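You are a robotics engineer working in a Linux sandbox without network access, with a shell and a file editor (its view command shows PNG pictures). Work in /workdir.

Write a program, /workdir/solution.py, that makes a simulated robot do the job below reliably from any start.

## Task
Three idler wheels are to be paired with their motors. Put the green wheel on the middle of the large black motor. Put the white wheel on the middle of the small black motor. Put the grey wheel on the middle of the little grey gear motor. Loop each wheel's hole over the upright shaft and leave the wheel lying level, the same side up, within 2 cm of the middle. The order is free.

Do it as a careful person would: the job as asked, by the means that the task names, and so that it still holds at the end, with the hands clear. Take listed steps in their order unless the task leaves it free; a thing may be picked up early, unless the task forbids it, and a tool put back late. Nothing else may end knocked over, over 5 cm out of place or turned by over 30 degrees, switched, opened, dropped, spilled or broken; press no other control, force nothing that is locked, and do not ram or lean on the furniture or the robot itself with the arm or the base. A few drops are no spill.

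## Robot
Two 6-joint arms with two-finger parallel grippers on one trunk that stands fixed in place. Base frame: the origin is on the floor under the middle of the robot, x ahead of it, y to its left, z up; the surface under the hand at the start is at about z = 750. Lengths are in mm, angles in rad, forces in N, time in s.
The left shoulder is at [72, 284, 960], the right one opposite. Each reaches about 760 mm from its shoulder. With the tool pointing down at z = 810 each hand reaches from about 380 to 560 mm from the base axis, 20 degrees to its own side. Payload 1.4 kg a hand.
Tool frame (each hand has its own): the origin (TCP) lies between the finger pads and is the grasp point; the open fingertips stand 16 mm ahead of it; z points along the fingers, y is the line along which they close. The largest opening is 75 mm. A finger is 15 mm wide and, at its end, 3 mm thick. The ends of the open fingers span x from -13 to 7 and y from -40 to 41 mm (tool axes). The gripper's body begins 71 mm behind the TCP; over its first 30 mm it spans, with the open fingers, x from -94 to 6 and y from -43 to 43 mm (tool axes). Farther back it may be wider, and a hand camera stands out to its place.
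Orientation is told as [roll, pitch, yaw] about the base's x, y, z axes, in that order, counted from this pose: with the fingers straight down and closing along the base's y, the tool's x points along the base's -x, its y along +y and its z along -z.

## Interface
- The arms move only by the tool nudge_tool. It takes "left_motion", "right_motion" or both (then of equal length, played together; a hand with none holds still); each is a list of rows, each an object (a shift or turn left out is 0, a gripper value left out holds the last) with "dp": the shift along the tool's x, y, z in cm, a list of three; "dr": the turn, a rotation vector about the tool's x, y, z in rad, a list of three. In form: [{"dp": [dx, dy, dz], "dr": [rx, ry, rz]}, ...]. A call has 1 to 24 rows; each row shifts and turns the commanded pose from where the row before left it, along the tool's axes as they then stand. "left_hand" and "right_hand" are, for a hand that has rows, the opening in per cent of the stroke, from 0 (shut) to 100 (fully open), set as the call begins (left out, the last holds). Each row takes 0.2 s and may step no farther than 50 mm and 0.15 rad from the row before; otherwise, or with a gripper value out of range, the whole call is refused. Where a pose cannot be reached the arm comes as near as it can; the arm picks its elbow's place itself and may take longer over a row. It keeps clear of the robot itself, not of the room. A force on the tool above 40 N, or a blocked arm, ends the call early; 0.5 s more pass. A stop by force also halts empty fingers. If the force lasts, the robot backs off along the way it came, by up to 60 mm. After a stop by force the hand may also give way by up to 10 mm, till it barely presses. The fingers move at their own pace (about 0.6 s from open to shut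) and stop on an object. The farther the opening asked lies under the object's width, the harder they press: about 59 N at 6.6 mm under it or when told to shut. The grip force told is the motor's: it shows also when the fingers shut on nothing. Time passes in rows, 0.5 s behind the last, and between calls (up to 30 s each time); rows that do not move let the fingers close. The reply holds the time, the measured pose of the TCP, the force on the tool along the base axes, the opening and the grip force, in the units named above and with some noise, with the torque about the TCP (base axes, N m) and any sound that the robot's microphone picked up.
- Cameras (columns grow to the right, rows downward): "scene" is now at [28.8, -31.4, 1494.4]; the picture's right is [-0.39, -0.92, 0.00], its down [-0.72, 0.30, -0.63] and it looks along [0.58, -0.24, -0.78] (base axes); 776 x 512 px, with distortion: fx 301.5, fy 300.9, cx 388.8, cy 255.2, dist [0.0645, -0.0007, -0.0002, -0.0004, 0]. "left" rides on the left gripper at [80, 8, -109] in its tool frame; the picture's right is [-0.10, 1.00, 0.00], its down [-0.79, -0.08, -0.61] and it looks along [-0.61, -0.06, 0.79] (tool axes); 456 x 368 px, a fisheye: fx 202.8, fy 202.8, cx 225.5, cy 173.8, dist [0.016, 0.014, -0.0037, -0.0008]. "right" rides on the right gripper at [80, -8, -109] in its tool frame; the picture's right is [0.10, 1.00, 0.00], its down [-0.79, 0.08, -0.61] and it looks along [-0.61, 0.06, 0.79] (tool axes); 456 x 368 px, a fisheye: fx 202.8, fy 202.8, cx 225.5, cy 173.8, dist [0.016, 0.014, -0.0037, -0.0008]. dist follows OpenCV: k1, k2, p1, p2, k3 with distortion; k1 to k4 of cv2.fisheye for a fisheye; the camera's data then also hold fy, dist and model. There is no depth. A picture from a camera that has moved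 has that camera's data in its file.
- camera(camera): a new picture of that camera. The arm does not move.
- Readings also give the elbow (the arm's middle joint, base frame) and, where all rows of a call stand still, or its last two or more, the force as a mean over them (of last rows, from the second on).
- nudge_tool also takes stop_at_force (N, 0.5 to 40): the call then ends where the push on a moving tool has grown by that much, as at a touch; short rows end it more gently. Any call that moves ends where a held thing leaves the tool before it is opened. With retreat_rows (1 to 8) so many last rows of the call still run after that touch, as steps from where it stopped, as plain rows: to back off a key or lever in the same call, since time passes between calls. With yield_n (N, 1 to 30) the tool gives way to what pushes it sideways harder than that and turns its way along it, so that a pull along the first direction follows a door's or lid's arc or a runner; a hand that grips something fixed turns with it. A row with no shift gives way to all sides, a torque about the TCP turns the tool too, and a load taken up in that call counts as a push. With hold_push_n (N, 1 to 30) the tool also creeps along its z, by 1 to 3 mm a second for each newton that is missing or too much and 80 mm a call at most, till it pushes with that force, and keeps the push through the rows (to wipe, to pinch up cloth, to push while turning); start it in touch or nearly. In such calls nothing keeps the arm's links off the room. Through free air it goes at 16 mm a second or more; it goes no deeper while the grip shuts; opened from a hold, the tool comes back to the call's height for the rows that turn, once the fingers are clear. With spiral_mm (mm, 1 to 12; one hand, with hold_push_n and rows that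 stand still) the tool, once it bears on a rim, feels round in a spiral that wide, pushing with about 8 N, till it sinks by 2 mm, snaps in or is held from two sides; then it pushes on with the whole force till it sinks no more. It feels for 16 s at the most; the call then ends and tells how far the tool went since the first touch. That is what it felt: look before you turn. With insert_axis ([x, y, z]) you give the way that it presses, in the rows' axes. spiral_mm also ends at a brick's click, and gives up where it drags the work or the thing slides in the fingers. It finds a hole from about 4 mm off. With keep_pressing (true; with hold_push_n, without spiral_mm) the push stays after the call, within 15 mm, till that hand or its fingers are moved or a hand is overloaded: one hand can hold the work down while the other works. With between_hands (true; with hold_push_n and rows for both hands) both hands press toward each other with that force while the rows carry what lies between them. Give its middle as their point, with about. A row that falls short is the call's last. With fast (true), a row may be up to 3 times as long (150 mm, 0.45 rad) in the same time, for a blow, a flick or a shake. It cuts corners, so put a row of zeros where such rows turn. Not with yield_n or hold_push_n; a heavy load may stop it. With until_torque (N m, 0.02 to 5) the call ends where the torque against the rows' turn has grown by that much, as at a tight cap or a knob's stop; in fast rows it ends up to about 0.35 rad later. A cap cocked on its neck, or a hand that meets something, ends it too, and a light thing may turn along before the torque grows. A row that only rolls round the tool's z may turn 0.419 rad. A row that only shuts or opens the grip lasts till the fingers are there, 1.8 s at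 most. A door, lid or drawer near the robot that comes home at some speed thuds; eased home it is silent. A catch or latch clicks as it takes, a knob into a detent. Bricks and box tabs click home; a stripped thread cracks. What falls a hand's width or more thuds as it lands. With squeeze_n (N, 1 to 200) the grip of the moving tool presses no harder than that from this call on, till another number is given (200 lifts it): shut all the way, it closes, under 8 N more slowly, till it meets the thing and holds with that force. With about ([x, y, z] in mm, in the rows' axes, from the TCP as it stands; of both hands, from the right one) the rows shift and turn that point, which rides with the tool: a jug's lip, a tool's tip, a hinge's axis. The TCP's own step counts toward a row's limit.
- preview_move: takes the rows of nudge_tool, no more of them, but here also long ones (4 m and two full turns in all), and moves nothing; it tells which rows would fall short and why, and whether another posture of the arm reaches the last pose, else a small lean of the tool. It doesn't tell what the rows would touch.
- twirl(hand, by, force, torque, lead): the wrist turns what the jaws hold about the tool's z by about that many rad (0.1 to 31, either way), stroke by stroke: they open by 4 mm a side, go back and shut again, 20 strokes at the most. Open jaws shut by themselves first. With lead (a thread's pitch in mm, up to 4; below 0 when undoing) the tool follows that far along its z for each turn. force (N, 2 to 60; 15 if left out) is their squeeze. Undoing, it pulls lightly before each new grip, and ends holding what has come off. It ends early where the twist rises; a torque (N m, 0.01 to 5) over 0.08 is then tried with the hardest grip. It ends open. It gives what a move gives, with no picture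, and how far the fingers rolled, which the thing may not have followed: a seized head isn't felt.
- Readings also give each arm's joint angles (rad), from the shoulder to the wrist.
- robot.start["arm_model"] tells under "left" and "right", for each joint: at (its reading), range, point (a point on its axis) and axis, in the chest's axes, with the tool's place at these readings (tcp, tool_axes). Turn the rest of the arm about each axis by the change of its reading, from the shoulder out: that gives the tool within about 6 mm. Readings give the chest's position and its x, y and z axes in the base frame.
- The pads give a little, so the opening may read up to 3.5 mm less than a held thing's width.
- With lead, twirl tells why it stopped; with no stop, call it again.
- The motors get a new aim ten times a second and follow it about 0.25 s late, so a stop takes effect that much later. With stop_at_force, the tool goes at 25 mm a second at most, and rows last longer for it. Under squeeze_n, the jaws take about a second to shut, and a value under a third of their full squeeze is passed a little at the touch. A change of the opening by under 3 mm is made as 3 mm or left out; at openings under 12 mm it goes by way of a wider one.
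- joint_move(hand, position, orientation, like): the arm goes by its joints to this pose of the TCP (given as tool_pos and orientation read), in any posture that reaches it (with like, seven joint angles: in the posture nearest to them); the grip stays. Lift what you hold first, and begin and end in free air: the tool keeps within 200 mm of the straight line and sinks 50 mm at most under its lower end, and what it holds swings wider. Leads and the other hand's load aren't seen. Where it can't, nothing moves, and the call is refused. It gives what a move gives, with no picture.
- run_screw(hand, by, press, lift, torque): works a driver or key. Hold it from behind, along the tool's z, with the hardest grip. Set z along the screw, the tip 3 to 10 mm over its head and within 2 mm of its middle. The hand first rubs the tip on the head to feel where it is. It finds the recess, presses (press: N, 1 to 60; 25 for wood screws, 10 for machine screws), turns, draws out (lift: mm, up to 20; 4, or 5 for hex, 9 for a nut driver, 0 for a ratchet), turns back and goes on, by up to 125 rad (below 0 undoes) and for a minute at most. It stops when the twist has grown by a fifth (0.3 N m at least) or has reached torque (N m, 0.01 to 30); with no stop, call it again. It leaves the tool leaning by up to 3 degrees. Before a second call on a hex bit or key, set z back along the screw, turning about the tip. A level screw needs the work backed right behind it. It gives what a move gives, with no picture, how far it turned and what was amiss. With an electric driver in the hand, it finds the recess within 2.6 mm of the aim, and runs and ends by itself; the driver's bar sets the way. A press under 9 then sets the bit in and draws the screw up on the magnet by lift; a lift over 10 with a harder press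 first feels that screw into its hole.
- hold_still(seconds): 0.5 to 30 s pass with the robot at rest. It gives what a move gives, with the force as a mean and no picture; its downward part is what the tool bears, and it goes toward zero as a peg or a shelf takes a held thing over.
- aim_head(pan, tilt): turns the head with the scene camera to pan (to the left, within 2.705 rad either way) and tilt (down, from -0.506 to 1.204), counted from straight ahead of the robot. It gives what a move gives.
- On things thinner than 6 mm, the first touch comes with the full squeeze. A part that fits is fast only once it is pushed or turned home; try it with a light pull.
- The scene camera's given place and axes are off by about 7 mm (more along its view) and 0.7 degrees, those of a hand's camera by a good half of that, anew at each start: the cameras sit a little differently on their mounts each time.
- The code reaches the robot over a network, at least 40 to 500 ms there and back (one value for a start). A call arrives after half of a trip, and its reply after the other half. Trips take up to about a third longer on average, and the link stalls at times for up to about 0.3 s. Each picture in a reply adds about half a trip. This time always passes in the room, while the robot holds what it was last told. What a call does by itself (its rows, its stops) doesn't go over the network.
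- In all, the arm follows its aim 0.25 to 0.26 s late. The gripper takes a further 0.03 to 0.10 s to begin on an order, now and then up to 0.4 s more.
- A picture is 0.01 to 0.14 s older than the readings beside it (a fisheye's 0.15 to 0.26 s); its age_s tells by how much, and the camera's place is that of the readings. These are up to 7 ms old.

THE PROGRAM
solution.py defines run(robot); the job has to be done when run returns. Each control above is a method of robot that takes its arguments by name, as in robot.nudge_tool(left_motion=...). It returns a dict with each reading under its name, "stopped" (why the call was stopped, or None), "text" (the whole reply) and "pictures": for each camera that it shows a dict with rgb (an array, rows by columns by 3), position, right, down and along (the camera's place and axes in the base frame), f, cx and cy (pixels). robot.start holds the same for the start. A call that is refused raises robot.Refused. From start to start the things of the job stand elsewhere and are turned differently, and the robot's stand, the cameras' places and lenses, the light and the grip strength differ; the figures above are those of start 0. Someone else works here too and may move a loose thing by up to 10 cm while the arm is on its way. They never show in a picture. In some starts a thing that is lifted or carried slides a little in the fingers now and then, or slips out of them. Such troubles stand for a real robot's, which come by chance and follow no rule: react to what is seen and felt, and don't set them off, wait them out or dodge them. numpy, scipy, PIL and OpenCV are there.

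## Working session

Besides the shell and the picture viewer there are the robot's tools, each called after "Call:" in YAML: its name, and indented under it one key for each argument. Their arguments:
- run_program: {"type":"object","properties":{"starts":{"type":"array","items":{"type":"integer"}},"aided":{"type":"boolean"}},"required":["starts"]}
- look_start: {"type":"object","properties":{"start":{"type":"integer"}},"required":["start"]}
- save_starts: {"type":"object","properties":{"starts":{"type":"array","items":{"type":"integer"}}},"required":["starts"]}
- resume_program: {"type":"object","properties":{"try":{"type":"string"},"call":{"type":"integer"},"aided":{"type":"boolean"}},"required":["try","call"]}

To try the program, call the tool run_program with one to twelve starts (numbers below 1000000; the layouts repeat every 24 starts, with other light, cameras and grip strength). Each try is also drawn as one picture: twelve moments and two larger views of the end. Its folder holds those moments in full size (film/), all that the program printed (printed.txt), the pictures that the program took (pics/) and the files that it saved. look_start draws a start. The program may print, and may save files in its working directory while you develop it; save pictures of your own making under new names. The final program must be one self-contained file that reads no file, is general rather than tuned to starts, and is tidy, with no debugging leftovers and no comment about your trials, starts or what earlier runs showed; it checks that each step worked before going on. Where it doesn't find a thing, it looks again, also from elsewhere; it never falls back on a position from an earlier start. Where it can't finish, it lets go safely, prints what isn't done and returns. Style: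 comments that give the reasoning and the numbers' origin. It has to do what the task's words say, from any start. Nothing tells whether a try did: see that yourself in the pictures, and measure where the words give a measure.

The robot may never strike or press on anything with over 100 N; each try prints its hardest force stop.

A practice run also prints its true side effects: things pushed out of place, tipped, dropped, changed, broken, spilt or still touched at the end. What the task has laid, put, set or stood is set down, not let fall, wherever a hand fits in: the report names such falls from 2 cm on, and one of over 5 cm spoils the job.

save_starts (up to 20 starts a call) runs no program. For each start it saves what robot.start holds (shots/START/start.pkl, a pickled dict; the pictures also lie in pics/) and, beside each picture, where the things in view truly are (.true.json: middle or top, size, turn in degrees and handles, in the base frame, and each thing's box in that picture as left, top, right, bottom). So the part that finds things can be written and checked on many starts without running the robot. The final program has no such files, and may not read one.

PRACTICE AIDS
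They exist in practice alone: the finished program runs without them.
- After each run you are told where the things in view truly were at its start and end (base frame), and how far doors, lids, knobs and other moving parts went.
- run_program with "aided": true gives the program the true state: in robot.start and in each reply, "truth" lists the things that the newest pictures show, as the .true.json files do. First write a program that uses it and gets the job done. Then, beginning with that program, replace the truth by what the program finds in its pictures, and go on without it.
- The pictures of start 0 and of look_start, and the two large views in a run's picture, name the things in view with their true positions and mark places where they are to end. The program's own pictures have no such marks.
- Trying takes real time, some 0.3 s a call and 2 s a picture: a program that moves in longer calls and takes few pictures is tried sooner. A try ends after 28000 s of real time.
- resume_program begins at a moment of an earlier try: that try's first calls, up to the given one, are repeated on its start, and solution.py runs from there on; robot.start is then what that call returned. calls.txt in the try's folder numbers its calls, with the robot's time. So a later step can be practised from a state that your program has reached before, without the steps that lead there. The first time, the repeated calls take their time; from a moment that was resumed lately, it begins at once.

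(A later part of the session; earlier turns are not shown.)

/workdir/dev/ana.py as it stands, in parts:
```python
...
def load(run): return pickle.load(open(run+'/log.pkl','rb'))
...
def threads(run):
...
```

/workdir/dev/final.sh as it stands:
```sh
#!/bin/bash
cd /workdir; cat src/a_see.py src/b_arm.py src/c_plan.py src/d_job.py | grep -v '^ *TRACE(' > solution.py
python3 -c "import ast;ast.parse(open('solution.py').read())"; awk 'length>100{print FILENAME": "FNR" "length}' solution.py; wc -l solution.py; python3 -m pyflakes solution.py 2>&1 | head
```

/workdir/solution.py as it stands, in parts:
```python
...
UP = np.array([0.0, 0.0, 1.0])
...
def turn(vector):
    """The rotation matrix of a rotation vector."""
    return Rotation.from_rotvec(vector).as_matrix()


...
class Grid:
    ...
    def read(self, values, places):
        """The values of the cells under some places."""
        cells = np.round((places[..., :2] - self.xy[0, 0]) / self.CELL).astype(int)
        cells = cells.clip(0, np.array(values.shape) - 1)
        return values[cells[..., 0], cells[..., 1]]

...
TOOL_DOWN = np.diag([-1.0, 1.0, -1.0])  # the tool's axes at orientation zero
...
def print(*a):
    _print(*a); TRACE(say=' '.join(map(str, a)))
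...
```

View /workdir/dev/v_245.png

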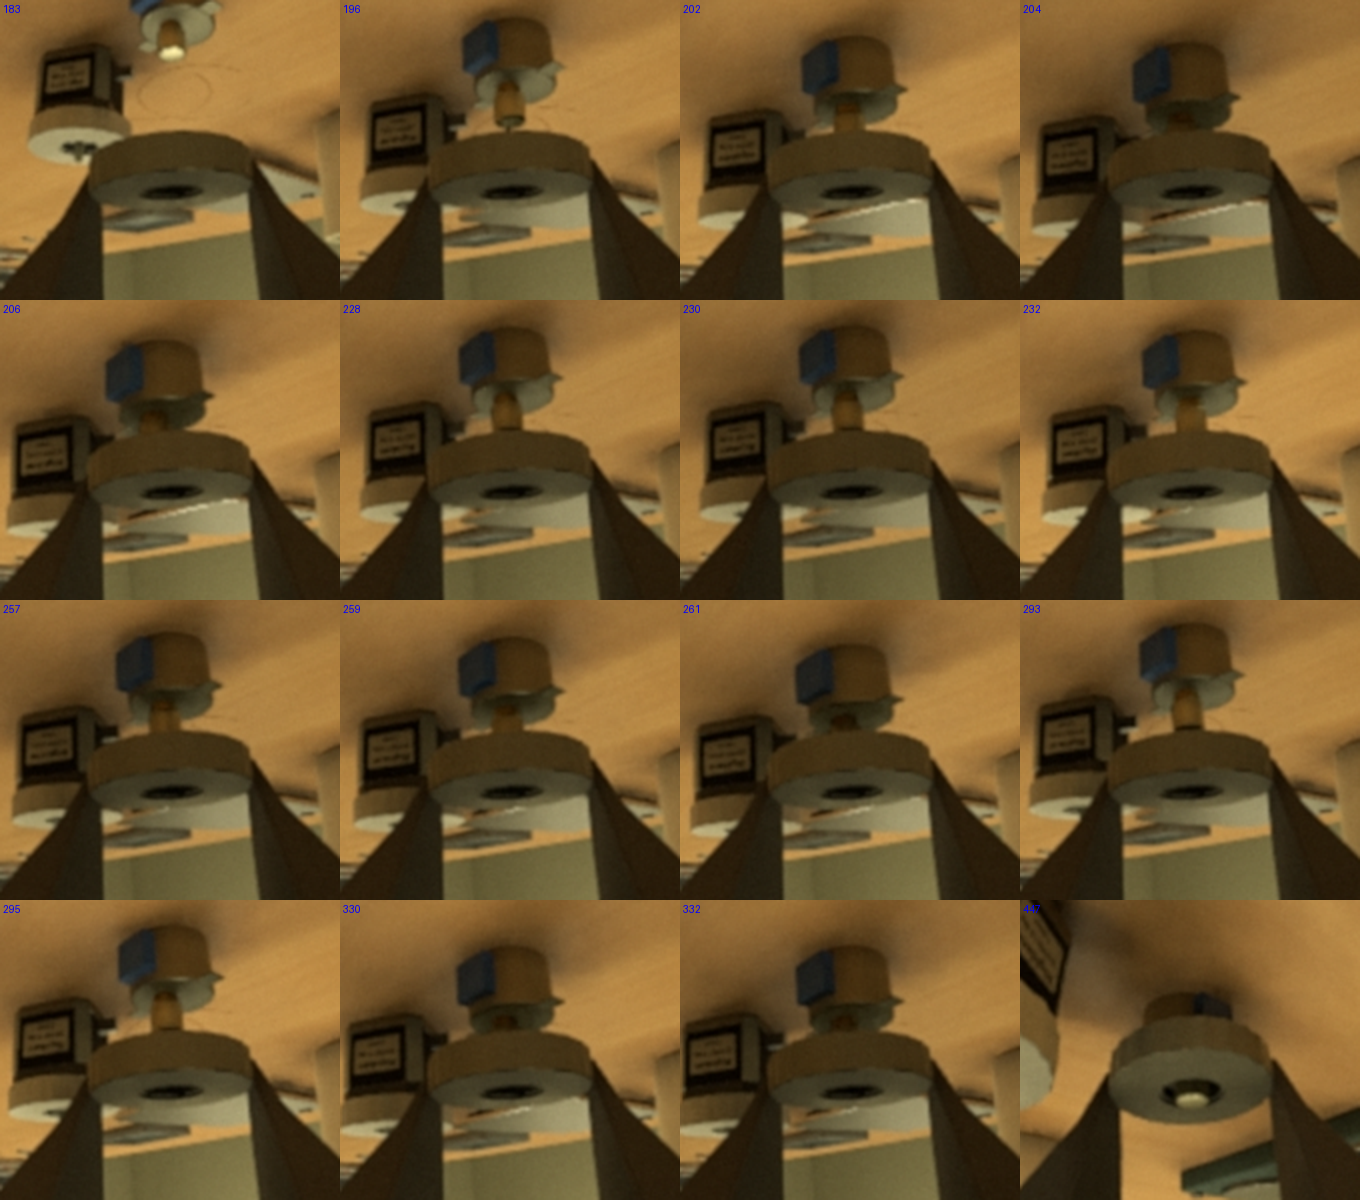

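Call:
run_program:
  starts: [245]
  aided: true

```text
start 245: the program ran to its end; ended at 273 s after 260 calls; force stops 0; side effects: none; picture: runs/028_start245/film.png
truly, at the start (base frame, mm): green idler wheel middle [482.0, -32.0, 756.0], turned -23.0 degrees; large stepper motor middle [329.0, 45.0, 775.0], turned -20.0 degrees; white idler wheel middle [515.0, 207.0, 756.0], turned 137.0 degrees; small stepper motor marked x middle [607.0, 219.0, 770.0], turned 52.0 degrees; grey idler wheel middle [512.0, 480.0, 756.0], turned 127.0 degrees; small gear motor middle [598.0, 296.0, 763.0], turned 90.0 degrees; black cable clip middle [384.0, 143.0, 755.0], turned 63.0 degrees; boom upper link middle [562.0, -439.0, 987.0], turned to -0.0 degrees (shut 0.0, open 20.0); boom signal wire middle [585.0, -333.0, 980.0]; boom forearm middle [567.0, -408.0, 1056.0], turned to 0.0 degrees (shut 0.0, open 25.0); boom servo wire middle [597.0, -338.0, 966.0]; gear motor shaft middle [596.0, 296.0, 783.0], turned to 0.0 degrees (shut 0.0, open 360.0); brown prototype board middle [400.0, 85.0, 752.0], turned 59.0 degrees; boom turntable middle [607.0, -349.0, 852.0], turned to -0.0 degrees (shut 0.0, open 20.0); large stepper motor shaft middle [325.0, 46.0, 809.0], turned to 0.0 degrees (shut 0.0, open 360.0); short grey cable middle [605.0, -410.0, 812.0]
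truly, at the end (base frame, mm): green idler wheel middle [324.0, 45.0, 807.0], turned 12.0 degrees; large stepper motor middle [329.0, 45.0, 775.0], turned -20.0 degrees; white idler wheel middle [606.0, 215.0, 796.0], turned 126.0 degrees; small stepper motor marked x middle [607.0, 219.0, 770.0], turned 52.0 degrees; grey idler wheel middle [607.0, 295.0, 779.0], turned 61.0 degrees; small gear motor middle [608.0, 295.0, 763.0], turned 89.0 degrees; bottle cap middle [360.0, -700.0, 966.0], turned 90.0 degrees; water bottle middle [360.0, -700.0, 854.0], turned 90.0 degrees; boom upper link middle [562.0, -439.0, 987.0], turned to -0.0 degrees (shut 0.0, open 20.0); boom forearm middle [567.0, -408.0, 1056.0], turned to 0.0 degrees (shut 0.0, open 25.0); boom signal wire middle [585.0, -333.0, 980.0]; boom servo wire middle [597.0, -338.0, 966.0]; boom turntable middle [607.0, -349.0, 852.0], turned to -0.0 degrees (shut 0.0, open 20.0); black cable clip middle [384.0, 143.0, 755.0], turned 63.0 degrees; black base cable middle [598.0, -435.0, 781.0]; boom video cable middle [631.0, -344.0, 980.0]
truly, parts that move: boom upper link turns from 0 (shut) to 20 (open) degrees: -0 at the start, -0 to -0 on the way, -0 at the end; boom forearm turns from 0 (shut) to 25 (open) degrees: 0 at the start, 0 to 0 on the way, 0 at the end; gear motor shaft turns from 0 (shut) to 360 (open) degrees: 0 at the start, 0 to 0 on the way, -0 at the end; boom turntable turns from 0 (shut) to 20 (open) degrees: -0 at the start, -0 to -0 on the way, -0 at the end; large stepper motor shaft turns from 0 (shut) to 360 (open) degrees: 0 at the start, 0 to 0 on the way, -0 at the end; tight bore of the grey idler wheel slides from 0 (shut) to 5 (open) mm: 0 at the start, 0 to 0 on the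 way, 0 at the end; tight bore of the white idler wheel slides from 0 (shut) to 5 (open) mm: 0 at the start, 0 to 0 on the way, 0 at the end; shaft of the small stepper motor marked x turns from 0 (shut) to 360 (open) degrees: 0 at the start, 0 to 0 on the way, 0 at the end
The white wheel lies on the small motor.
The green wheel lies on the large motor.
The grey wheel lies on the gear motor.
```

```bash
cd /workdir && cp final_v2.py solution.py && cat > dev/thr3.py <<'E'
import sys; sys.path.insert(0,'dev')
from ana import *
run=sys.argv[1]; log=load(run); T={t[0]:t for t in threads(run)}; prev=None
for i,(n,k,r) in enumerate(log):
    if n=='nudge_tool': side='left' if 'left_motion' in k else 'right'; m=i
    if n=='trace' and ('wheel' in k or 'spare' in k): print(i,k)
    if i in T and T[i][1]=='grey wheel':
        r=log[m][2]; true=T[i][4]; pic=T[i][5]
        j=np.array(r[side+'_joint angles']); R=Rotation.from_euler('xyz',r[side+'_orientation']).as_matrix()@TOOL_DOWN
        hd=np.arctan2(-R[0,1],R[1,1]); cmd=sum(np.array(x.get('dp',[0,0,0]))*10 for x in log[m][1][side+'_motion']); cmd=(R@cmd)@turn(hd*UP)
        dj='' if prev is None else ' dj'+''.join(f'{x:4.0f}' for x in (j-prev)[[0,1,3,4,5]]*1000); prev=j
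        mot=[t['centre'][:2] for t in pic['truth'] if t['name']=='small gear motor']
        print(f"{i} c{cmd[0]:5.1f}{cmd[1]:5.1f}{cmd[2]:5.1f} > ov{k['over']:5.1f} as{k['aside'][0]:5.1f}{k['aside'][1]:5.1f} true{true[0]:5.1f}{true[1]:5.1f}{true[2]-15.07:5.1f} pr{k['pressed']:4.1f}{dj} F{np.round(r[side+'_ft_force'])} {mot}")
E
python3 dev/thr3.py runs/028_start245
```

```text
8 {'wheel': 'white wheel', 'arm': 'left', 'pitch': np.float64(0.56), 'turns': [np.float64(0.0), np.float64(-0.25)], 'tilt': 0.0, 'cost': [np.float64(0.001599999999999994), np.float64(0.14035102040816322)], 'r': [np.float64(466.53651081726383), np.float64(551.2172349063953)]}
37 {'spare': array([ 68.47,  88.5 , 108.04, 131.47])}
93 {'wheel': 'green wheel', 'arm': 'right', 'pitch': np.float64(0.56), 'turns': [np.float64(0.0), np.float64(0.25)], 'tilt': 0.0, 'cost': [np.float64(0.001599999999999994), np.float64(0.21101512850998116)], 'r': [np.float64(498.640802033305), np.float64(434.6253350020637)]}
122 {'spare': array([178.14, 198.4 , 218.29, 242.3 ])}
174 {'wheel': 'grey wheel', 'arm': 'left', 'pitch': np.float64(0.72), 'turns': [np.float64(0.0), np.float64(-0.75)], 'tilt': 0.0, 'cost': [np.float64(0.0144), np.float64(1.4592190224706338)], 'r': [np.float64(487.1958104322954), np.float64(541.5031853515968)]}
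203 {'spare': array([ 88.89, 102.31, 115.15, 130.22])}
210 c  2.9  2.8-15.2 > ov 32.0 as -3.0 -5.1 true -3.7 -4.8 31.9 pr 0.0 F[-2.  1.  1.] [[598.0, 296.0]]
214 c -2.6 -3.8 -7.2 > ov 24.2 as  0.4 -2.3 true -0.8 -2.1 23.9 pr 0.0 dj   2   0  35 -33   0 F[0. 0. 2.] [[598.0, 296.0]]
218 c -0.3 -1.8 -7.1 > ov 18.0 as  0.2 -0.0 true -0.7 -0.7 17.9 pr 0.0 dj   0   2  24 -30   0 F[ 0. -0.  1.] [[598.0, 296.0]]
222 c -0.4 -0.9 -0.5 > ov 16.7 as  0.5  0.7 true -0.7  0.7 16.9 pr 0.0 dj   0   0   4  -2   0 F[0. 1. 2.] [[598.0, 296.0]]
226 c -0.1  0.2 -7.0 > ov 11.5 as  1.2  0.9 true -0.7  0.7 10.9 pr 0.0 dj   0   9  10 -21   0 F[-0.  1.  2.] [[598.0, 296.0]]
230 c  0.4  0.3 -6.5 > ov  4.8 as  0.9  0.8 true -0.7  0.7  3.9 pr 0.0 dj   2  14   4 -17   0 F[-0. -0.  2.] [[598.0, 296.0]]
234 c  0.2  0.3 -8.3 > ov  0.7 as  0.2  0.1 true -1.4  0.0 -0.1 pr 4.2 dj  -2  12   2 -19   0 F[-0.  1.  3.] [[599.0, 296.0]]
238 c  0.1  0.1 -4.2 > ov  0.7 as -0.1  0.2 true -1.4  0.0 -0.1 pr 8.4 dj   2   0   1 -13   0 F[-1.  1.  4.] [[601.0, 296.0]]
246 c -0.1  4.3-10.8 > ov 42.4 as -1.5  0.3 true -2.8  0.1 41.9 pr 0.0 dj  -5 -58 -84 156 -10 F[-4. -1.  0.] [[601.0, 296.0]]
250 c -1.9 -0.3 -7.1 > ov 42.5 as -2.8 -2.5 true -4.3 -2.7 41.9 pr 0.0 dj  -2   4   4 -21   0 F[ 0. -1.  2.] [[601.0, 296.0]]
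254 c -2.9 -2.4 -7.1 > ov 32.2 as -0.2  1.0 true -0.7  0.7 30.9 pr 0.0 dj   0   0  40 -35   0 F[6. 1. 0.] [[601.0, 296.0]]
258 c -1.1  0.1 -7.0 > ov 27.0 as  1.5 -0.2 true  0.0  0.0 26.9 pr 0.0 dj  -2   5  11 -18   0 F[ 1. -1.  2.] [[601.0, 296.0]]
262 c  0.1 -0.7 -7.0 > ov 19.1 as  2.3  1.1 true  0.7  0.7 18.9 pr 0.0 dj   0  11  17 -26   0 F[-4. -0.  1.] [[601.0, 296.0]]
266 c  0.7  0.1 -7.0 > ov 11.1 as  2.7  1.9 true  1.5  1.4 10.9 pr 0.0 dj   0  17   0  -9   0 F[-2. -0.  2.] [[601.0, 296.0]]
270 c  1.0  0.8 -0.5 > ov  8.4 as  3.1  2.4 true  2.2  2.1  7.9 pr 0.0 dj   0   5   0   0   0 F[-5. -2.  1.] [[601.0, 296.0]]
274 c  1.2  0.8 -1.5 > ov  5.6 as  2.2  1.9 true  1.5  1.4  5.9 pr 0.0 dj   0   9  -7   0   0 F[-4. -1.  1.] [[601.0, 296.0]]
278 c  0.6  0.4 -1.5 > ov  4.4 as  2.0  1.9 true  1.5  1.4  4.9 pr 0.0 dj   0   4  -2   0   0 F[-5. -1.  1.] [[601.0, 296.0]]
282 c  0.4  0.5 -1.5 > ov  3.0 as  1.1  0.9 true  0.0  0.0  2.9 pr 0.0 dj   0   7  -7  -1   0 F[-5. -1.  1.] [[601.0, 296.0]]
286 c -0.1 -0.1 -6.5 > ov  1.1 as -0.5 -1.8 true -2.2 -2.1  0.9 pr 4.6 dj   0   8   2 -21   0 F[-2. -1.  1.] [[601.0, 296.0]]
290 c  0.1  0.1 -4.6 > ov  1.0 as -2.8 -3.8 true -2.9 -4.2  0.9 pr 9.1 dj   0   4   0 -14   0 F[-2. -0.  3.] [[601.0, 296.0]]
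298 c  2.6  2.6-12.1 > ov 44.9 as -1.1 -3.0 true -2.2 -3.5 44.9 pr 0.0 dj   0 -72 -70 152   0 F[-6. -2. -0.] [[601.0, 296.0]]
302 c -1.0 -2.0 -7.1 > ov 41.2 as -1.1 -2.9 true -2.2 -3.5 40.9 pr 0.0 dj   0   2  14 -21   0 F[-0.  0.  1.] [[601.0, 296.0]]
306 c -1.0 -2.0 -7.1 > ov 34.1 as -0.6 -2.2 true -1.5 -2.8 33.9 pr 0.0 dj   2   7  19 -25   0 F[-1. -0.  2.] [[601.0, 296.0]]
310 c -0.6 -1.5 -7.1 > ov 27.6 as  0.5 -1.6 true -0.7 -0.7 26.9 pr 0.0 dj  -2   3  23 -29   0 F[1. 2. 1.] [[601.0, 296.0]]
314 c  0.2 -1.0 -7.0 > ov 20.6 as  1.6 -0.6 true -0.7 -0.7 19.9 pr 0.0 dj   2  11  14 -23   0 F[-0. -0.  2.] [[601.0, 296.0]]
318 c  0.9 -1.0 -0.5 > ov 18.8 as  2.0  0.3 true  0.0  0.0 17.9 pr 0.0 dj   2   0   7  -5   0 F[-0. -0.  0.] [[601.0, 296.0]]
322 c  1.3  0.3 -7.0 > ov 13.0 as -0.0 -1.0 true -1.5 -1.4 12.9 pr 0.0 dj   1  14   0 -20   0 F[0. 0. 1.] [[601.0, 296.0]]
326 c -0.2 -1.3 -0.5 > ov 11.7 as -0.1  0.3 true -1.4  0.0 10.9 pr 0.0 dj   2   0   5  -5   0 F[0. 1. 0.] [[601.0, 296.0]]
330 c -0.2  0.3 -6.7 > ov  5.5 as  0.5  1.2 true -0.7  0.7  4.9 pr 0.0 dj   0  10   7 -15   0 F[-1.  0.  0.] [[601.0, 296.0]]
334 c  0.1  0.7 -1.5 > ov  2.8 as -0.3  1.0 true -0.7  0.7  2.9 pr 0.0 dj  -2   6   0  -6   0 F[-1.  0.  2.] [[601.0, 296.0]]
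338 c -0.4  0.6 -1.5 > ov  1.7 as  0.7  1.7 true -0.7  0.7  0.9 pr 0.4 dj   0   3   0   0   0 F[-3. -1.  1.] [[601.0, 296.0]]
342 c  0.1  0.2 -5.2 > ov  1.0 as -1.0  0.1 true -1.4  0.0  0.9 pr 4.9 dj   0   5   2 -14   0 F[-2.  0.  2.] [[602.0, 296.0]]
346 c  0.1  0.2 -4.5 > ov  0.8 as -1.4 -0.2 true -1.4  0.0  0.9 pr 9.1 dj   0   2   0 -12  -2 F[-3.  0.  4.] [[603.0, 296.0]]
354 c  3.2  5.2-10.2 > ov 47.1 as -2.6 -3.0 true -4.3 -2.7 46.9 pr 0.0 dj   0 -54-112 182   2 F[-6. -0. -0.] [[604.0, 296.0]]
358 c -2.4 -2.4 -7.1 > ov 40.5 as -1.6 -1.7 true -2.9 -1.4 39.9 pr 0.0 dj   0   2  23 -23   0 F[1. 0. 1.] [[604.0, 296.0]]
362 c -1.6 -1.4 -7.1 > ov 34.5 as  0.3 -0.6 true -1.4  0.0 33.9 pr 0.0 dj   0   1  23 -26   0 F[ 0. -0.  2.] [[604.0, 296.0]]
366 c -0.4 -0.6 -7.0 > ov 28.8 as  0.3 -0.0 true -1.4  0.0 28.9 pr 0.0 dj   0   6  17 -26   0 F[ 0. -1.  1.] [[604.0, 296.0]]
370 c -0.3 -0.3 -7.0 > ov 21.5 as  1.6  1.0 true  0.0  1.4 20.9 pr 0.0 dj   0  10  14 -20   0 F[1. 0. 2.] [[604.0, 296.0]]
374 c  0.5  0.5 -7.0 > ov 15.2 as  0.9  0.0 true -1.4  0.0 14.9 pr 0.0 dj   0  16   0 -17   0 F[-1. -1.  1.] [[604.0, 296.0]]
378 c  0.0 -0.9 -0.5 > ov 13.8 as  0.7  0.2 true -0.7  0.7 12.9 pr 0.0 dj   0  -2   7  -5   0 F[2. 1. 1.] [[604.0, 296.0]]
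382 c -0.1 -0.8 -0.5 > ov 12.9 as  0.7  0.6 true -0.7  0.7 12.9 pr 0.0 dj   0   2   2  -2   0 F[0. 0. 0.] [[604.0, 296.0]]
386 c -0.0  0.2 -7.0 > ov  6.7 as  1.1  1.1 true -0.7  0.7  6.9 pr 0.0 dj   2   9   9 -21   0 F[1. 0. 2.] [[604.0, 296.0]]
390 c  0.2  0.7-10.2 > ov  0.7 as  0.3  0.1 true -1.4  0.0 -0.1 pr 4.2 dj  -2  15   3 -26   0 F[-0.  0.  2.] [[605.0, 296.0]]
394 c  0.0  0.2 -4.2 > ov -2.8 as  0.4  0.4 true -0.7  0.7 -3.1 pr 4.9 dj   0   9   2 -12   0 F[-1. -0.  2.] [[607.0, 296.0]]
398 c  0.0  0.1 -3.5 > ov-11.5 as  1.9  1.0 true  0.7  0.7-12.1 pr 0.0 dj  -1  16   3  -9   0 F[-4. -2.  2.] [[606.0, 295.0]]
402 c  0.1  0.2 -4.6 > ov-13.9 as  1.0 -0.0 true  0.0  0.0-14.1 pr 2.1 dj   1   7   0 -12   0 F[ 0. -0.  3.] [[606.0, 295.0]]
406 c  0.0  0.1 -2.1 > ov-14.0 as -0.1 -0.5 true -0.7 -0.7-14.1 pr 4.2 dj   0   0   2  -6   0 F[ 0. -0.  3.] [[606.0, 295.0]]
410 c  0.0  0.1 -2.1 > ov-13.9 as  0.4 -0.4 true -0.7 -0.7-14.1 pr 6.4 dj   0   1   0  -1   0 F[-0.  0.  4.] [[606.0, 295.0]]
414 c  0.0  0.1 -2.2 > ov-14.0 as -0.0 -0.4 true -0.7 -0.7-14.1 pr 8.5 dj   0   0   2  -9   0 F[-1.  1.  5.] [[607.0, 295.0]]
```

```bash
cd /workdir && cat > dev/thr4.py <<'E'
import sys; sys.path.insert(0,'dev')
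from ana import *
import os
rows=[]
for run in sys.argv[1:]:
    if not os.path.exists(run+'/log.pkl'): continue
    try: TH=[t for t in threads(run) if t[1]=='grey wheel']
    except Exception as e: print(run,'err',e); continue
    if not TH or np.isnan(TH[0][4][0]) and np.isnan(TH[-1][4][0]): continue
    log=load(run)
    tries=[[]]
    for t in TH:
        if tries[-1] and t[3]['over']>tries[-1][-1][3]['over']+10: tries.append([])
        tries[-1].append(t)
    for n,tr in enumerate(tries):
        i,w,side,k,true,pic=tr[-1]
        r=[x[2] for x in log[:i] if x[0]=='nudge_tool'][-1]
        a=np.array(Rotation.from_euler('xyz',r[side+'_orientation']).as_matrix()[:,1]); hd=np.arctan2(-a[0],a[1])
        p=np.array(r[side+'_tool_pos']); b=np.arctan2(p[1]-(284 if side=='left' else -284),p[0]-72)
        R=turn((hd-b)*UP)[:2,:2]
        free=[t for t in tr if 2<t[3]['over']<16]
        bias=np.nanmean([t[3]['aside'][:2]-t[4][:2] for t in free],0) if free else np.zeros(2)
        ok=k['over']<-8
        last=free[-1] if free else tr[-1]
        print(f"{run[5:]:14} try{n} {'ok  ' if ok else 'MISS'} turn{hd-b:5.2f} aim{k.get('aim',0):4.1f} bias(head){bias[0]:5.1f}{bias[1]:5.1f} | before true(rad){(R@last[4][:2])[0]:5.1f}{(R@last[4][:2])[1]:5.1f} ov{last[3]['over']:4.1f} | end true{(R@true[:2])[0]:5.1f}{(R@true[:2])[1]:5.1f} seen{(R@k['aside'][:2])[0]:5.1f}{(R@k['aside'][:2])[1]:5.1f}")
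E
python3 dev/thr4.py runs/01[4-9]* runs/02*
```

```text
014_start25    try0 MISS turn-0.05 aim 0.0 bias(head)  8.2  1.8 | before true(rad) -9.9 -1.5 ov 2.2 | end true-14.1 -1.5 seen -5.5 -0.0
014_start25    try1 MISS turn-0.05 aim 0.0 bias(head)  7.8  1.1 | before true(rad) -7.8 -2.0 ov 2.5 | end true -9.7 -2.5 seen -2.6 -0.8
014_start25    try2 MISS turn-0.05 aim 0.0 bias(head)  0.0  0.0 | before true(rad) -1.7 -1.5 ov20.9 | end true -1.7 -1.5 seen  6.0 -0.4
014_start25    try3 MISS turn-0.05 aim 0.0 bias(head)  7.5  1.1 | before true(rad) -6.1 -0.5 ov 3.1 | end true-11.2 -0.8 seen -3.2  0.1
014_start25    try4 MISS turn-0.05 aim 0.0 bias(head)  7.4  2.3 | before true(rad) -8.7 -2.2 ov 4.4 | end true-10.9 -1.7 seen -3.0 -0.5
014_start25    try5 MISS turn-0.05 aim 0.0 bias(head)  0.0  0.0 | before true(rad) -2.9 -0.7 ov24.9 | end true -2.9 -0.7 seen  5.5 -0.4
014_start25    try6 MISS turn-0.05 aim 0.0 bias(head)  7.8  1.5 | before true(rad) -8.0 -1.0 ov 6.8 | end true-12.1 -1.0 seen -4.5 -0.3
014_start25    try7 MISS turn-0.05 aim 0.0 bias(head)  0.0  0.0 | before true(rad) -2.9 -0.7 ov23.8 | end true -2.9 -0.7 seen  5.1 -0.0
014_start25    try8 MISS turn-0.05 aim 0.0 bias(head)  7.8  0.9 | before true(rad) -7.0 -0.7 ov 7.8 | end true-12.8 -2.2 seen -6.0 -0.3
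014_start25    try9 MISS turn-0.05 aim 0.0 bias(head)  0.0  0.0 | before true(rad) -2.9 -0.7 ov26.3 | end true -2.9 -0.7 seen  4.9 -0.3
014_start25    try10 MISS turn-0.05 aim 0.0 bias(head)  7.4  0.9 | before true(rad) -7.0 -0.7 ov 5.5 | end true-12.1 -1.0 seen -4.5 -0.2
014_start25    try11 MISS turn-0.05 aim 0.0 bias(head)  0.0  0.0 | before true(rad) -0.7 -1.2 ov26.0 | end true -0.7 -1.2 seen  6.9  0.1
014_start25    try12 MISS turn-0.05 aim 0.0 bias(head)  0.0  0.0 | before true(rad) -6.8 -1.7 ov18.7 | end true -6.8 -1.7 seen  0.3  0.6
014_start25    try13 MISS turn-0.54 aim 0.0 bias(head) -0.1  0.7 | before true(rad) -2.9 -0.7 ov 2.1 | end true -4.1 -0.0 seen -3.4  0.7
014_start25    try14 MISS turn-0.54 aim 0.0 bias(head)  0.0  0.0 | before true(rad)  7.0  0.7 ov25.9 | end true  7.0  0.7 seen  8.2  1.4
014_start25    try15 ok   turn-0.54 aim 0.0 bias(head)  0.2 -0.2 | before true(rad) -0.2  1.0 ov 6.6 | end true -1.0 -0.2 seen  0.1 -0.3
014_start26    try0 MISS turn-0.00 aim 0.0 bias(head) -0.3 -0.2 | before true(rad)  0.6  1.3 ov 8.0 | end true -1.3  0.6 seen -1.2  0.3
014_start26    try1 ok   turn-0.00 aim 0.0 bias(head) -0.9 -0.4 | before true(rad)  0.9  0.4 ov 8.9 | end true  0.0  0.0 seen -0.7 -0.0
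014_start28    try0 ok   turn 0.01 aim 0.0 bias(head) -1.0  0.1 | before true(rad)  1.8  0.8 ov 2.7 | end true -0.4  0.9 seen -0.7  0.3
014_start29    try0 MISS turn-0.54 aim 0.0 bias(head)  0.7  0.6 | before true(rad) -1.0  0.0 ov 4.9 | end true -2.0  0.1 seen -1.4  0.6
014_start29    try1 ok   turn-0.54 aim 0.0 bias(head)  0.7  0.2 | before true(rad) -1.0  0.0 ov 2.6 | end true -1.0 -1.0 seen -0.3 -0.4
014_start30    try0 ok   turn 0.01 aim 0.0 bias(head) -0.9  0.0 | before true(rad)  0.9 -0.3 ov 4.6 | end true -0.9  0.3 seen  0.0 -0.5
014_start31    try0 ok   turn-0.01 aim 0.0 bias(head)  0.1  0.1 | before true(rad)  0.0  0.0 ov 5.9 | end true -1.4  0.2 seen  0.3  0.5
014_start32    try0 ok   turn 0.73 aim 0.0 bias(head)  0.9 -0.2 | before true(rad) -0.8 -1.2 ov 6.8 | end true  0.0  0.0 seen -0.7 -0.2
014_start33    try0 ok   turn-0.05 aim 0.0 bias(head)  1.1  0.5 | before true(rad)  0.0  0.0 ov 2.2 | end true -1.2  0.7 seen  0.4  0.2
014_start38    try0 ok   turn-0.04 aim 0.0 bias(head) -0.8  0.1 | before true(rad)  0.9  0.5 ov 7.8 | end true -0.5  0.9 seen  0.1  0.2
014_start51    try0 ok   turn-0.07 aim 0.0 bias(head) -0.1  0.6 | before true(rad)  0.0  0.0 ov 2.8 | end true -1.4 -0.3 seen  1.1 -0.4
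015_start34    try0 ok   turn 0.20 aim 0.0 bias(head) -0.4 -0.2 | before true(rad)  0.0  0.0 ov 3.0 | end true -1.0  0.7 seen -0.8 -0.4
015_start36    try0 MISS turn 0.02 aim 0.0 bias(head) -0.3 -0.3 | before true(rad) -0.9  0.4 ov 3.6 | end true -4.9 -0.9 seen -5.8 -0.7
015_start36    try1 MISS turn 0.02 aim 0.0 bias(head) -0.7 -0.1 | before true(rad)  0.4 -1.3 ov 3.4 | end true -1.7 -0.7 seen -1.7 -0.9
015_start36    try2 MISS turn 0.02 aim 0.0 bias(head) -0.3 -0.0 | before true(rad)  0.4  0.9 ov 3.0 | end true -5.4  0.4 seen -4.6  1.1
015_start36    try3 ok   turn 0.02 aim 0.0 bias(head) -0.6 -0.7 | before true(rad)  0.4  0.9 ov 6.8 | end true -0.9  0.4 seen -0.7  0.3
015_start37    try0 ok   turn 0.23 aim 0.0 bias(head)  1.1  0.6 | before true(rad) -3.9 -1.3 ov11.5 | end true -1.0 -0.1 seen -0.7  0.6
015_start39    try0 ok   turn 0.00 aim 0.0 bias(head)  0.2  0.1 | before true(rad)  0.0  0.0 ov 3.5 | end true  0.0  0.0 seen  0.9 -0.2
015_start40    try0 ok   turn-0.04 aim 0.0 bias(head)  0.8  0.8 | before true(rad) -1.0 -0.3 ov 3.9 | end true -1.0 -0.3 seen  0.1 -0.2
015_start41    try0 MISS turn-0.04 aim 0.0 bias(head)  1.1 -0.2 | before true(rad) -1.3  0.5 ov 8.4 | end true -4.9  1.2 seen -4.2  0.7
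015_start41    try1 ok   turn-0.04 aim 0.0 bias(head)  1.8 -0.1 | before true(rad) -0.9 -0.4 ov 6.3 | end true -0.9 -0.4 seen -0.7 -0.0
015_start42    try0 MISS turn-0.00 aim 0.0 bias(head)  1.1 -0.2 | before true(rad) -2.0 -0.3 ov 5.2 | end true -3.9 -0.6 seen -4.3 -0.9
015_start42    try1 MISS turn 0.00 aim 0.0 bias(head)  0.0  0.0 | before true(rad)  3.0  0.5 ov24.9 | end true  3.0  0.5 seen  4.1 -0.5
015_start42    try2 MISS turn 0.00 aim 0.0 bias(head)  0.7 -0.1 | before true(rad) -1.0 -0.2 ov 8.8 | end true -5.1  0.2 seen -4.4 -0.5
015_start42    try3 MISS turn-0.00 aim 0.0 bias(head)  0.7  0.2 | before true(rad) -1.0 -0.2 ov 2.0 | end true -5.1  0.2 seen -4.6 -0.1
015_start42    try4 MISS turn-0.00 aim 0.0 bias(head)  0.9  0.2 | before true(rad) -1.0 -0.2 ov 3.0 | end true -3.1  0.5 seen -3.2 -0.2
015_start42    try5 ok   turn 0.00 aim 0.0 bias(head)  0.2 -0.1 | before true(rad) -2.1  0.7 ov 5.2 | end true -1.0 -0.2 seen -0.5 -0.2
015_start43    try0 MISS turn-0.28 aim 0.0 bias(head)  0.1 -0.2 | before true(rad)  0.0  0.0 ov 7.9 | end true -4.0 -0.1 seen -3.4 -0.4
015_start43    try1 MISS turn-0.28 aim 0.0 bias(head)  0.7  0.0 | before true(rad) -1.0 -0.0 ov 4.9 | end true -3.0 -0.1 seen -2.3 -0.4
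015_start43    try2 MISS turn-0.28 aim 0.0 bias(head)  0.9  0.4 | before true(rad) -1.0 -0.0 ov 3.1 | end true -3.0 -0.1 seen -3.1 -0.2
015_start43    try3 ok   turn-0.28 aim 0.0 bias(head)  0.6  0.3 | before true(rad) -1.0 -0.0 ov 3.9 | end true -1.0 -0.0 seen -0.7  0.1
015_start45    try0 ok   turn 0.03 aim 0.0 bias(head)  1.1  0.4 | before true(rad) -1.8 -0.8 ov 4.6 | end true -0.9 -0.4 seen -0.5 -0.2
015_start46    try0 ok   turn-0.04 aim 0.0 bias(head) -0.5  0.4 | before true(rad)  0.1 -1.0 ov 6.8 | end true -1.0 -0.1 seen  1.2 -0.7
015_start47    try0 ok   turn-0.06 aim 0.0 bias(head) -0.2 -0.6 | before true(rad)  0.0  0.0 ov 8.4 | end true -0.4  0.9 seen  0.5  0.4
017_start107   try0 ok   turn-0.06 aim 1.1 bias(head)  1.2 -0.5 | before true(rad) -1.4  1.8 ov 3.9 | end true -0.2  1.0 seen -0.1  0.7
017_start108   try0 ok   turn-0.00 aim 1.1 bias(head)  0.4  0.6 | before true(rad)  0.5 -0.9 ov 7.7 | end true -0.3 -1.4 seen  0.1 -0.5
017_start114   try0 ok   turn-0.03 aim 1.1 bias(head)  0.9  0.3 | before true(rad)  2.3 -1.7 ov 2.1 | end true -1.0 -0.2 seen -0.4  0.0
018_start115   try0 MISS turn 0.72 aim 1.1 bias(head) -0.7 -0.3 | before true(rad)  0.8  1.2 ov 3.1 | end true -1.2  1.2 seen -1.6  0.1
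018_start115   try1 ok   turn 0.73 aim 1.9 bias(head) -1.3 -0.5 | before true(rad)  2.8  2.3 ov 3.0 | end true  1.0  1.0 seen -2.0 -0.9
018_start96    try0 ok   turn 0.01 aim 1.1 bias(head)  0.4  0.6 | before true(rad)  0.4 -0.9 ov 7.9 | end true -1.3  0.5 seen -0.4  0.2
018_start99    try0 ok   turn-0.01 aim 1.1 bias(head)  0.8  0.7 | before true(rad)  0.0  0.0 ov 2.8 | end true -1.4 -0.3 seen  1.7 -0.4
020_start150   try0 MISS turn 0.04 aim 1.1 bias(head) -0.2 -0.9 | before true(rad)  1.2  0.4 ov 4.5 | end true -4.2  0.2 seen -5.3 -0.4
020_start150   try1 MISS turn 0.03 aim 4.4 bias(head)  0.3  0.0 | before true(rad)  1.8 -4.0 ov 4.9 | end true -3.6 -4.2 seen -3.6 -4.2
020_start150   try2 ok   turn-0.47 aim 1.1 bias(head)  0.9  0.4 | before true(rad)  1.2  0.4 ov 4.4 | end true -0.6  1.3 seen -0.7  1.1
020_start151   try0 ok   turn-0.01 aim 1.1 bias(head)  1.3  0.3 | before true(rad)  0.2  1.1 ov 3.2 | end true -0.8 -0.6 seen -0.2  0.0
020_start152   try0 ok   turn-0.03 aim 1.1 bias(head)  0.7  0.6 | before true(rad)  0.2 -1.0 ov 5.3 | end true -1.0 -0.2 seen -0.4  0.4
021_start151   try0 MISS turn-0.02 aim 4.1 bias(head)  1.7  0.1 | before true(rad) -0.8 -4.2 ov 3.4 | end true -5.8 -3.9 seen -4.5 -4.0
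021_start151   try1 ok   turn 0.03 aim 1.1 bias(head) -0.4 -0.5 | before true(rad)  2.0 -0.2 ov 3.5 | end true  1.4  0.4 seen  0.4 -0.2
021_start153   try0 ok   turn-0.03 aim 1.1 bias(head)  0.4 -0.2 | before true(rad)  0.2 -0.3 ov 4.0 | end true -1.0 -0.3 seen  0.5 -0.5
021_start154   try0 ok   turn 0.20 aim 1.1 bias(head)  0.5  0.5 | before true(rad) -1.2  0.8 ov 6.4 | end true -0.2  1.0 seen -0.8  0.6
022_start155   try0 ok   turn-0.02 aim 1.1 bias(head)  1.0 -0.2 | before true(rad)  1.0  0.2 ov 3.9 | end true -1.0 -0.2 seen -0.3  0.4
022_start156   try0 ok   turn 0.01 aim 1.1 bias(head)  0.7  0.8 | before true(rad)  0.0  0.0 ov 8.2 | end true -0.5  0.9 seen  0.2  0.6
022_start157   try0 ok   turn 0.23 aim 1.1 bias(head)  0.5  0.2 | before true(rad)  2.0  0.2 ov 5.5 | end true -1.0 -0.1 seen  0.4  0.5
022_start158   try0 ok   turn-0.01 aim 1.1 bias(head)  0.5 -0.4 | before true(rad)  0.0  0.0 ov 6.6 | end true  0.0  0.0 seen  0.3 -0.4
024_start203   try0 ok   turn-0.05 aim 1.1 bias(head)  1.6 -0.5 | before true(rad) -1.2  0.8 ov 8.0 | end true -0.2  1.0 seen -0.8  0.6
024_start204   try0 ok   turn-0.01 aim 1.1 bias(head)  0.5 -0.1 | before true(rad)  0.9 -0.4 ov 5.5 | end true -0.4 -0.9 seen -0.1 -1.2
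028_start245   try0 MISS turn-0.78 aim 1.1 bias(head)  1.8  0.1 | before true(rad)  0.0  1.0 ov 4.8 | end true -1.0  1.0 seen  0.1  0.2
028_start245   try1 MISS turn-0.79 aim 1.9 bias(head)  0.9  0.5 | before true(rad)  0.0  0.0 ov 3.0 | end true -5.0 -0.8 seen -4.6 -0.6
028_start245   try2 MISS turn-0.79 aim 0.4 bias(head)  1.1  0.4 | before true(rad)  0.0  1.0 ov 2.8 | end true -1.0  1.0 seen -1.1  0.9
028_start245   try3 ok   turn-0.79 aim 1.1 bias(head)  1.7 -0.1 | before true(rad)  0.0  1.0 ov 6.7 | end true -1.0  0.0 seen -0.3 -0.3
```

```bash
cd /workdir && cat > dev/tries.py <<'E'
import sys, glob, os, json, numpy as np, collections
# threading tries per placing, from the hand camera's heights in the saved pictures
tot=collections.defaultdict(list)
for run in sys.argv[1:]:
    pics=[p for p in sorted(glob.glob(run+'/pics/*.json')) if not os.path.basename(p).startswith('000')]
    segs=[[]]
    for p in pics:
        if 'scene' in p: segs.append([])
        else: segs[-1].append((int(os.path.basename(p)[:3]),json.load(open(p))['position'][2]))
    # a placing follows a segment that ends with the carry (rise after the grip)
    out=[]
    for a,b in zip(segs,segs[1:]):
        if len(a)>=5 and len(b)>=8 and a[-1][1]-a[-2][1]>60:
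            z=np.array([x[1] for x in b]); out.append(1+int((np.diff(z[:-2])>15).sum()))
    names=[l.split()[1] for l in open(run+'/printed.txt') if ' lies on ' in l or 'did not go over' in l]
    names=[l.split()[2] if l.startswith('Setback') else l.split()[1] for l in open(run+'/printed.txt') if ' lies on ' in l or 'did not go over' in l]
    if len(names)!=len(out): print('?',run,names,out); continue
    d=collections.Counter()
    for n,c in zip(names,out): d[n]+=c
    for n,c in d.items(): tot[n].append((c,run[-3:]))
for n,v in tot.items(): print(n,sorted(collections.Counter(c for c,_ in v).items()),[(r,c) for c,r in v if c>1])
E
python3 dev/tries.py runs/023* runs/025* runs/026* runs/027*; grep -n -B3 -A3 "for short in" src/d_job.py
```

```text
? runs/023_start205 ['green', 'white', 'grey'] [1, 1]
? runs/026_start232 ['green', 'grey', 'white'] [1, 2]
green [(1, 46)] []
white [(1, 45), (2, 1)] [('217', 2)]
grey [(1, 38), (2, 6), (4, 1), (7, 1)] [('203', 4), ('207', 2), ('213', 2), ('214', 2), ('216', 2), ('223', 2), ('231', 2), ('245', 7)]
295-        inward = -turn(arm.bearing(pose.t) * UP)[:, 0]
296-        # Pressing lets the soft arm slide outward by a millimetre or two, so it
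297-        # aims short. After a miss it tries nearer and farther, by shares of the play.
298:        for short in 1.1 + motor.play * np.array([0, 0.75, -0.65, 0, -1]):
299-            for height, step in ((45, 20), (28, 10)):
300-                over_shaft = pose @ [motor.shaft_x, 0, motor.height + height]
301-                arm.move(self.holding_at(stance, over_shaft, pose.up), step)
```

```bash
cd /workdir && python3 - <<'E'
p='src/d_job.py'; s=open(p).read()
old="""        # Pressing lets the soft arm slide outward by a millimetre or two, so it
        # aims short. After a miss it tries nearer and farther, by shares of the play.
        for short in 1.1 + motor.play * np.array([0, 0.75, -0.65, 0, -1]):
"""
new="""        # Pressing lets the soft arm slide outward by a millimetre or two, so it
        # aims short. That slide mends a short aim but not a long one, so after a
        # miss it tries nearer first and farther last, by shares of the play.
        for short in 1.5 + motor.play * np.array([0, 0.7, 1.4, 0, -1]):
"""
assert s.count(old)==1; open(p,'w').write(s.replace(old,new))
E
bash dev/final.sh 2>&1 | head -2; diff final_v2.py solution.py; cp solution.py final_v3.py
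```

```text
1347 solution.py
python3.13: No module named pyflakes
1230,1231c1230,1232
<         # aims short. After a miss it tries nearer and farther, by shares of the play.
<         for short in 1.1 + motor.play * np.array([0, 0.75, -0.65, 0, -1]):
---
>         # aims short. That slide mends a short aim but not a long one, so after a
>         # miss it tries nearer first and farther last, by shares of the play.
>         for short in 1.5 + motor.play * np.array([0, 0.7, 1.4, 0, -1]):
```

Call:
run_program:
  starts: [245,203]

```text
start 245: the program ran to its end; ended at 242 s after 202 calls; force stops 0; side effects: none; picture: runs/029_start245/film.png
truly, at the start (base frame, mm): green idler wheel middle [482.0, -32.0, 756.0], turned -23.0 degrees; large stepper motor middle [329.0, 45.0, 775.0], turned -20.0 degrees; white idler wheel middle [515.0, 207.0, 756.0], turned 137.0 degrees; small stepper motor marked x middle [607.0, 219.0, 770.0], turned 52.0 degrees; grey idler wheel middle [512.0, 480.0, 756.0], turned 127.0 degrees; small gear motor middle [598.0, 296.0, 763.0], turned 90.0 degrees; black cable clip middle [384.0, 143.0, 755.0], turned 63.0 degrees; boom upper link middle [562.0, -439.0, 987.0], turned to -0.0 degrees (shut 0.0, open 20.0); boom signal wire middle [585.0, -333.0, 980.0]; boom forearm middle [567.0, -408.0, 1056.0], turned to 0.0 degrees (shut 0.0, open 25.0); boom servo wire middle [597.0, -338.0, 966.0]; gear motor shaft middle [596.0, 296.0, 783.0], turned to 0.0 degrees (shut 0.0, open 360.0); brown prototype board middle [400.0, 85.0, 752.0], turned 59.0 degrees; boom turntable middle [607.0, -349.0, 852.0], turned to -0.0 degrees (shut 0.0, open 20.0); large stepper motor shaft middle [325.0, 46.0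, 809.0], turned to 0.0 degrees (shut 0.0, open 360.0); short grey cable middle [605.0, -410.0, 812.0]
truly, at the end (base frame, mm): green idler wheel middle [324.0, 45.0, 807.0], turned 12.0 degrees; large stepper motor middle [329.0, 45.0, 775.0], turned -20.0 degrees; white idler wheel middle [603.0, 217.0, 796.0], turned 120.0 degrees; small stepper motor marked x middle [607.0, 219.0, 770.0], turned 52.0 degrees; grey idler wheel middle [597.0, 295.0, 779.0], turned 62.0 degrees; small gear motor middle [598.0, 296.0, 763.0], turned 90.0 degrees; bottle cap middle [360.0, -700.0, 966.0], turned 90.0 degrees; water bottle middle [360.0, -700.0, 854.0], turned 90.0 degrees; boom upper link middle [562.0, -439.0, 987.0], turned to -0.0 degrees (shut 0.0, open 20.0); boom forearm middle [567.0, -408.0, 1056.0], turned to 0.0 degrees (shut 0.0, open 25.0); boom signal wire middle [585.0, -333.0, 980.0]; boom servo wire middle [597.0, -338.0, 966.0]; black cable clip middle [384.0, 143.0, 755.0], turned 63.0 degrees; boom turntable middle [607.0, -349.0, 852.0], turned to -0.0 degrees (shut 0.0, open 20.0); black base cable middle [598.0, -435.0, 781.0]; boom video cable middle [631.0, -344.0, 980.0]
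truly, parts that move: boom upper link turns from 0 (shut) to 20 (open) degrees: -0 at the start, -0 to -0 on the way, -0 at the end; boom forearm turns from 0 (shut) to 25 (open) degrees: 0 at the start, 0 to 0 on the way, 0 at the end; gear motor shaft turns from 0 (shut) to 360 (open) degrees: 0 at the start, 0 to 0 on the way, 0 at the end; boom turntable turns from 0 (shut) to 20 (open) degrees: -0 at the start, -0 to -0 on the way, -0 at the end; large stepper motor shaft turns from 0 (shut) to 360 (open) degrees: 0 at the start, 0 to 0 on the way, -0 at the end; tight bore of the grey idler wheel slides from 0 (shut) to 5 (open) mm: 0 at the start, 0 to 0 on the way, 0 at the end; tight bore of the white idler wheel slides from 0 (shut) to 5 (open) mm: 0 at the start, 0 to 0 on the way, 0 at the end; shaft of the small stepper motor marked x turns from 0 (shut) to 360 (open) degrees: 0 at the start, 0 to 0 on the way, -0 at the end
Setback: the white wheel is not where it just was.
The white wheel lies on the small motor.
The green wheel lies on the large motor.
The grey wheel lies on the gear motor.

start 203: the program ran to its end; ended at 225 s after 203 calls; force stops 0; side effects: none; picture: runs/029_start203/film.png
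truly, at the start (base frame, mm): green idler wheel middle [609.0, -34.0, 756.0], turned -102.0 degrees; large stepper motor middle [399.0, -129.0, 775.0], turned 53.0 degrees; white idler wheel middle [385.0, 292.0, 756.0], turned 32.0 degrees; small stepper motor marked x middle [691.0, -3.0, 770.0], turned -26.0 degrees; grey idler wheel middle [581.0, 367.0, 756.0], turned -26.0 degrees; small gear motor middle [603.0, 180.0, 763.0], turned -29.0 degrees; tight bore of the white idler wheel middle [385.0, 292.0, 758.0], slid to 0.0 (shut 0.0, open 5.0); black cable clip middle [384.0, 82.0, 755.0], turned 63.0 degrees; brown prototype board middle [400.0, 23.0, 752.0], turned 59.0 degrees; boom signal wire middle [585.0, -433.0, 980.0]; boom upper link middle [562.0, -539.0, 987.0], turned to -0.0 degrees (shut 0.0, open 20.0); boom forearm middle [567.0, -508.0, 1056.0], turned to 0.0 degrees (shut 0.0, open 25.0); boom servo wire middle [597.0, -438.0, 966.0]; gear motor shaft middle [604.0, 182.0, 783.0], turned to 0.0 degrees (shut 0.0, open 360.0); yellow motor strap middle [398.0, -53.0, 752.0], turned 63.0 degrees; boom turntable middle [607.0, -449.0, 852.0], turned to -0.0 degrees (shut 0.0, open 20.0)
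truly, at the end (base frame, mm): green idler wheel middle [395.0, -134.0, 807.0], turned -101.0 degrees; large stepper motor middle [399.0, -129.0, 775.0], turned 53.0 degrees; white idler wheel middle [686.0, 1.0, 796.0], turned 6.0 degrees; small stepper motor marked x middle [691.0, -3.0, 770.0], turned -26.0 degrees; grey idler wheel middle [608.0, 181.0, 779.0], turned -45.0 degrees; small gear motor middle [606.0, 180.0, 763.0], turned -29.0 degrees; boom upper link middle [562.0, -539.0, 987.0], turned to -0.0 degrees (shut 0.0, open 20.0); boom forearm middle [567.0, -508.0, 1056.0], turned to 0.0 degrees (shut 0.0, open 25.0); boom signal wire middle [585.0, -433.0, 980.0]; water bottle middle [360.0, -800.0, 854.0], turned 90.0 degrees; boom servo wire middle [597.0, -438.0, 966.0]; tight bore of the green idler wheel middle [395.0, -134.0, 809.0], slid to 0.0 (shut 0.0, open 5.0); boom turntable middle [607.0, -449.0, 852.0], turned to -0.0 degrees (shut 0.0, open 20.0); large stepper motor shaft middle [396.0, -133.0, 809.0], turned to -0.0 degrees (shut 0.0, open 360.0); boom video cable middle [631.0, -444.0, 980.0]
truly, parts that move: tight bore of the white idler wheel slides from 0 (shut) to 5 (open) mm: 0 at the start, 0 to 0 on the way, 0 at the end; boom upper link turns from 0 (shut) to 20 (open) degrees: -0 at the start, -0 to -0 on the way, -0 at the end; boom forearm turns from 0 (shut) to 25 (open) degrees: 0 at the start, 0 to 0 on the way, 0 at the end; gear motor shaft turns from 0 (shut) to 360 (open) degrees: 0 at the start, 0 to 0 on the way, -0 at the end; boom turntable turns from 0 (shut) to 20 (open) degrees: -0 at the start, -0 to -0 on the way, -0 at the end; large stepper motor shaft turns from 0 (shut) to 360 (open) degrees: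 0 at the start, 0 to 0 on the way, -0 at the end; camera head turns from 0 (shut) to 40 (open) degrees: 0 at the start, 0 to 0 on the way, 0 at the end; lens focus ring turns from 0 (shut) to 120 (open) degrees: 0 at the start, 0 to 0 on the way, 0 at the end
The green wheel lies on the large motor.
The white wheel lies on the small motor.
The grey wheel lies on the gear motor.
```

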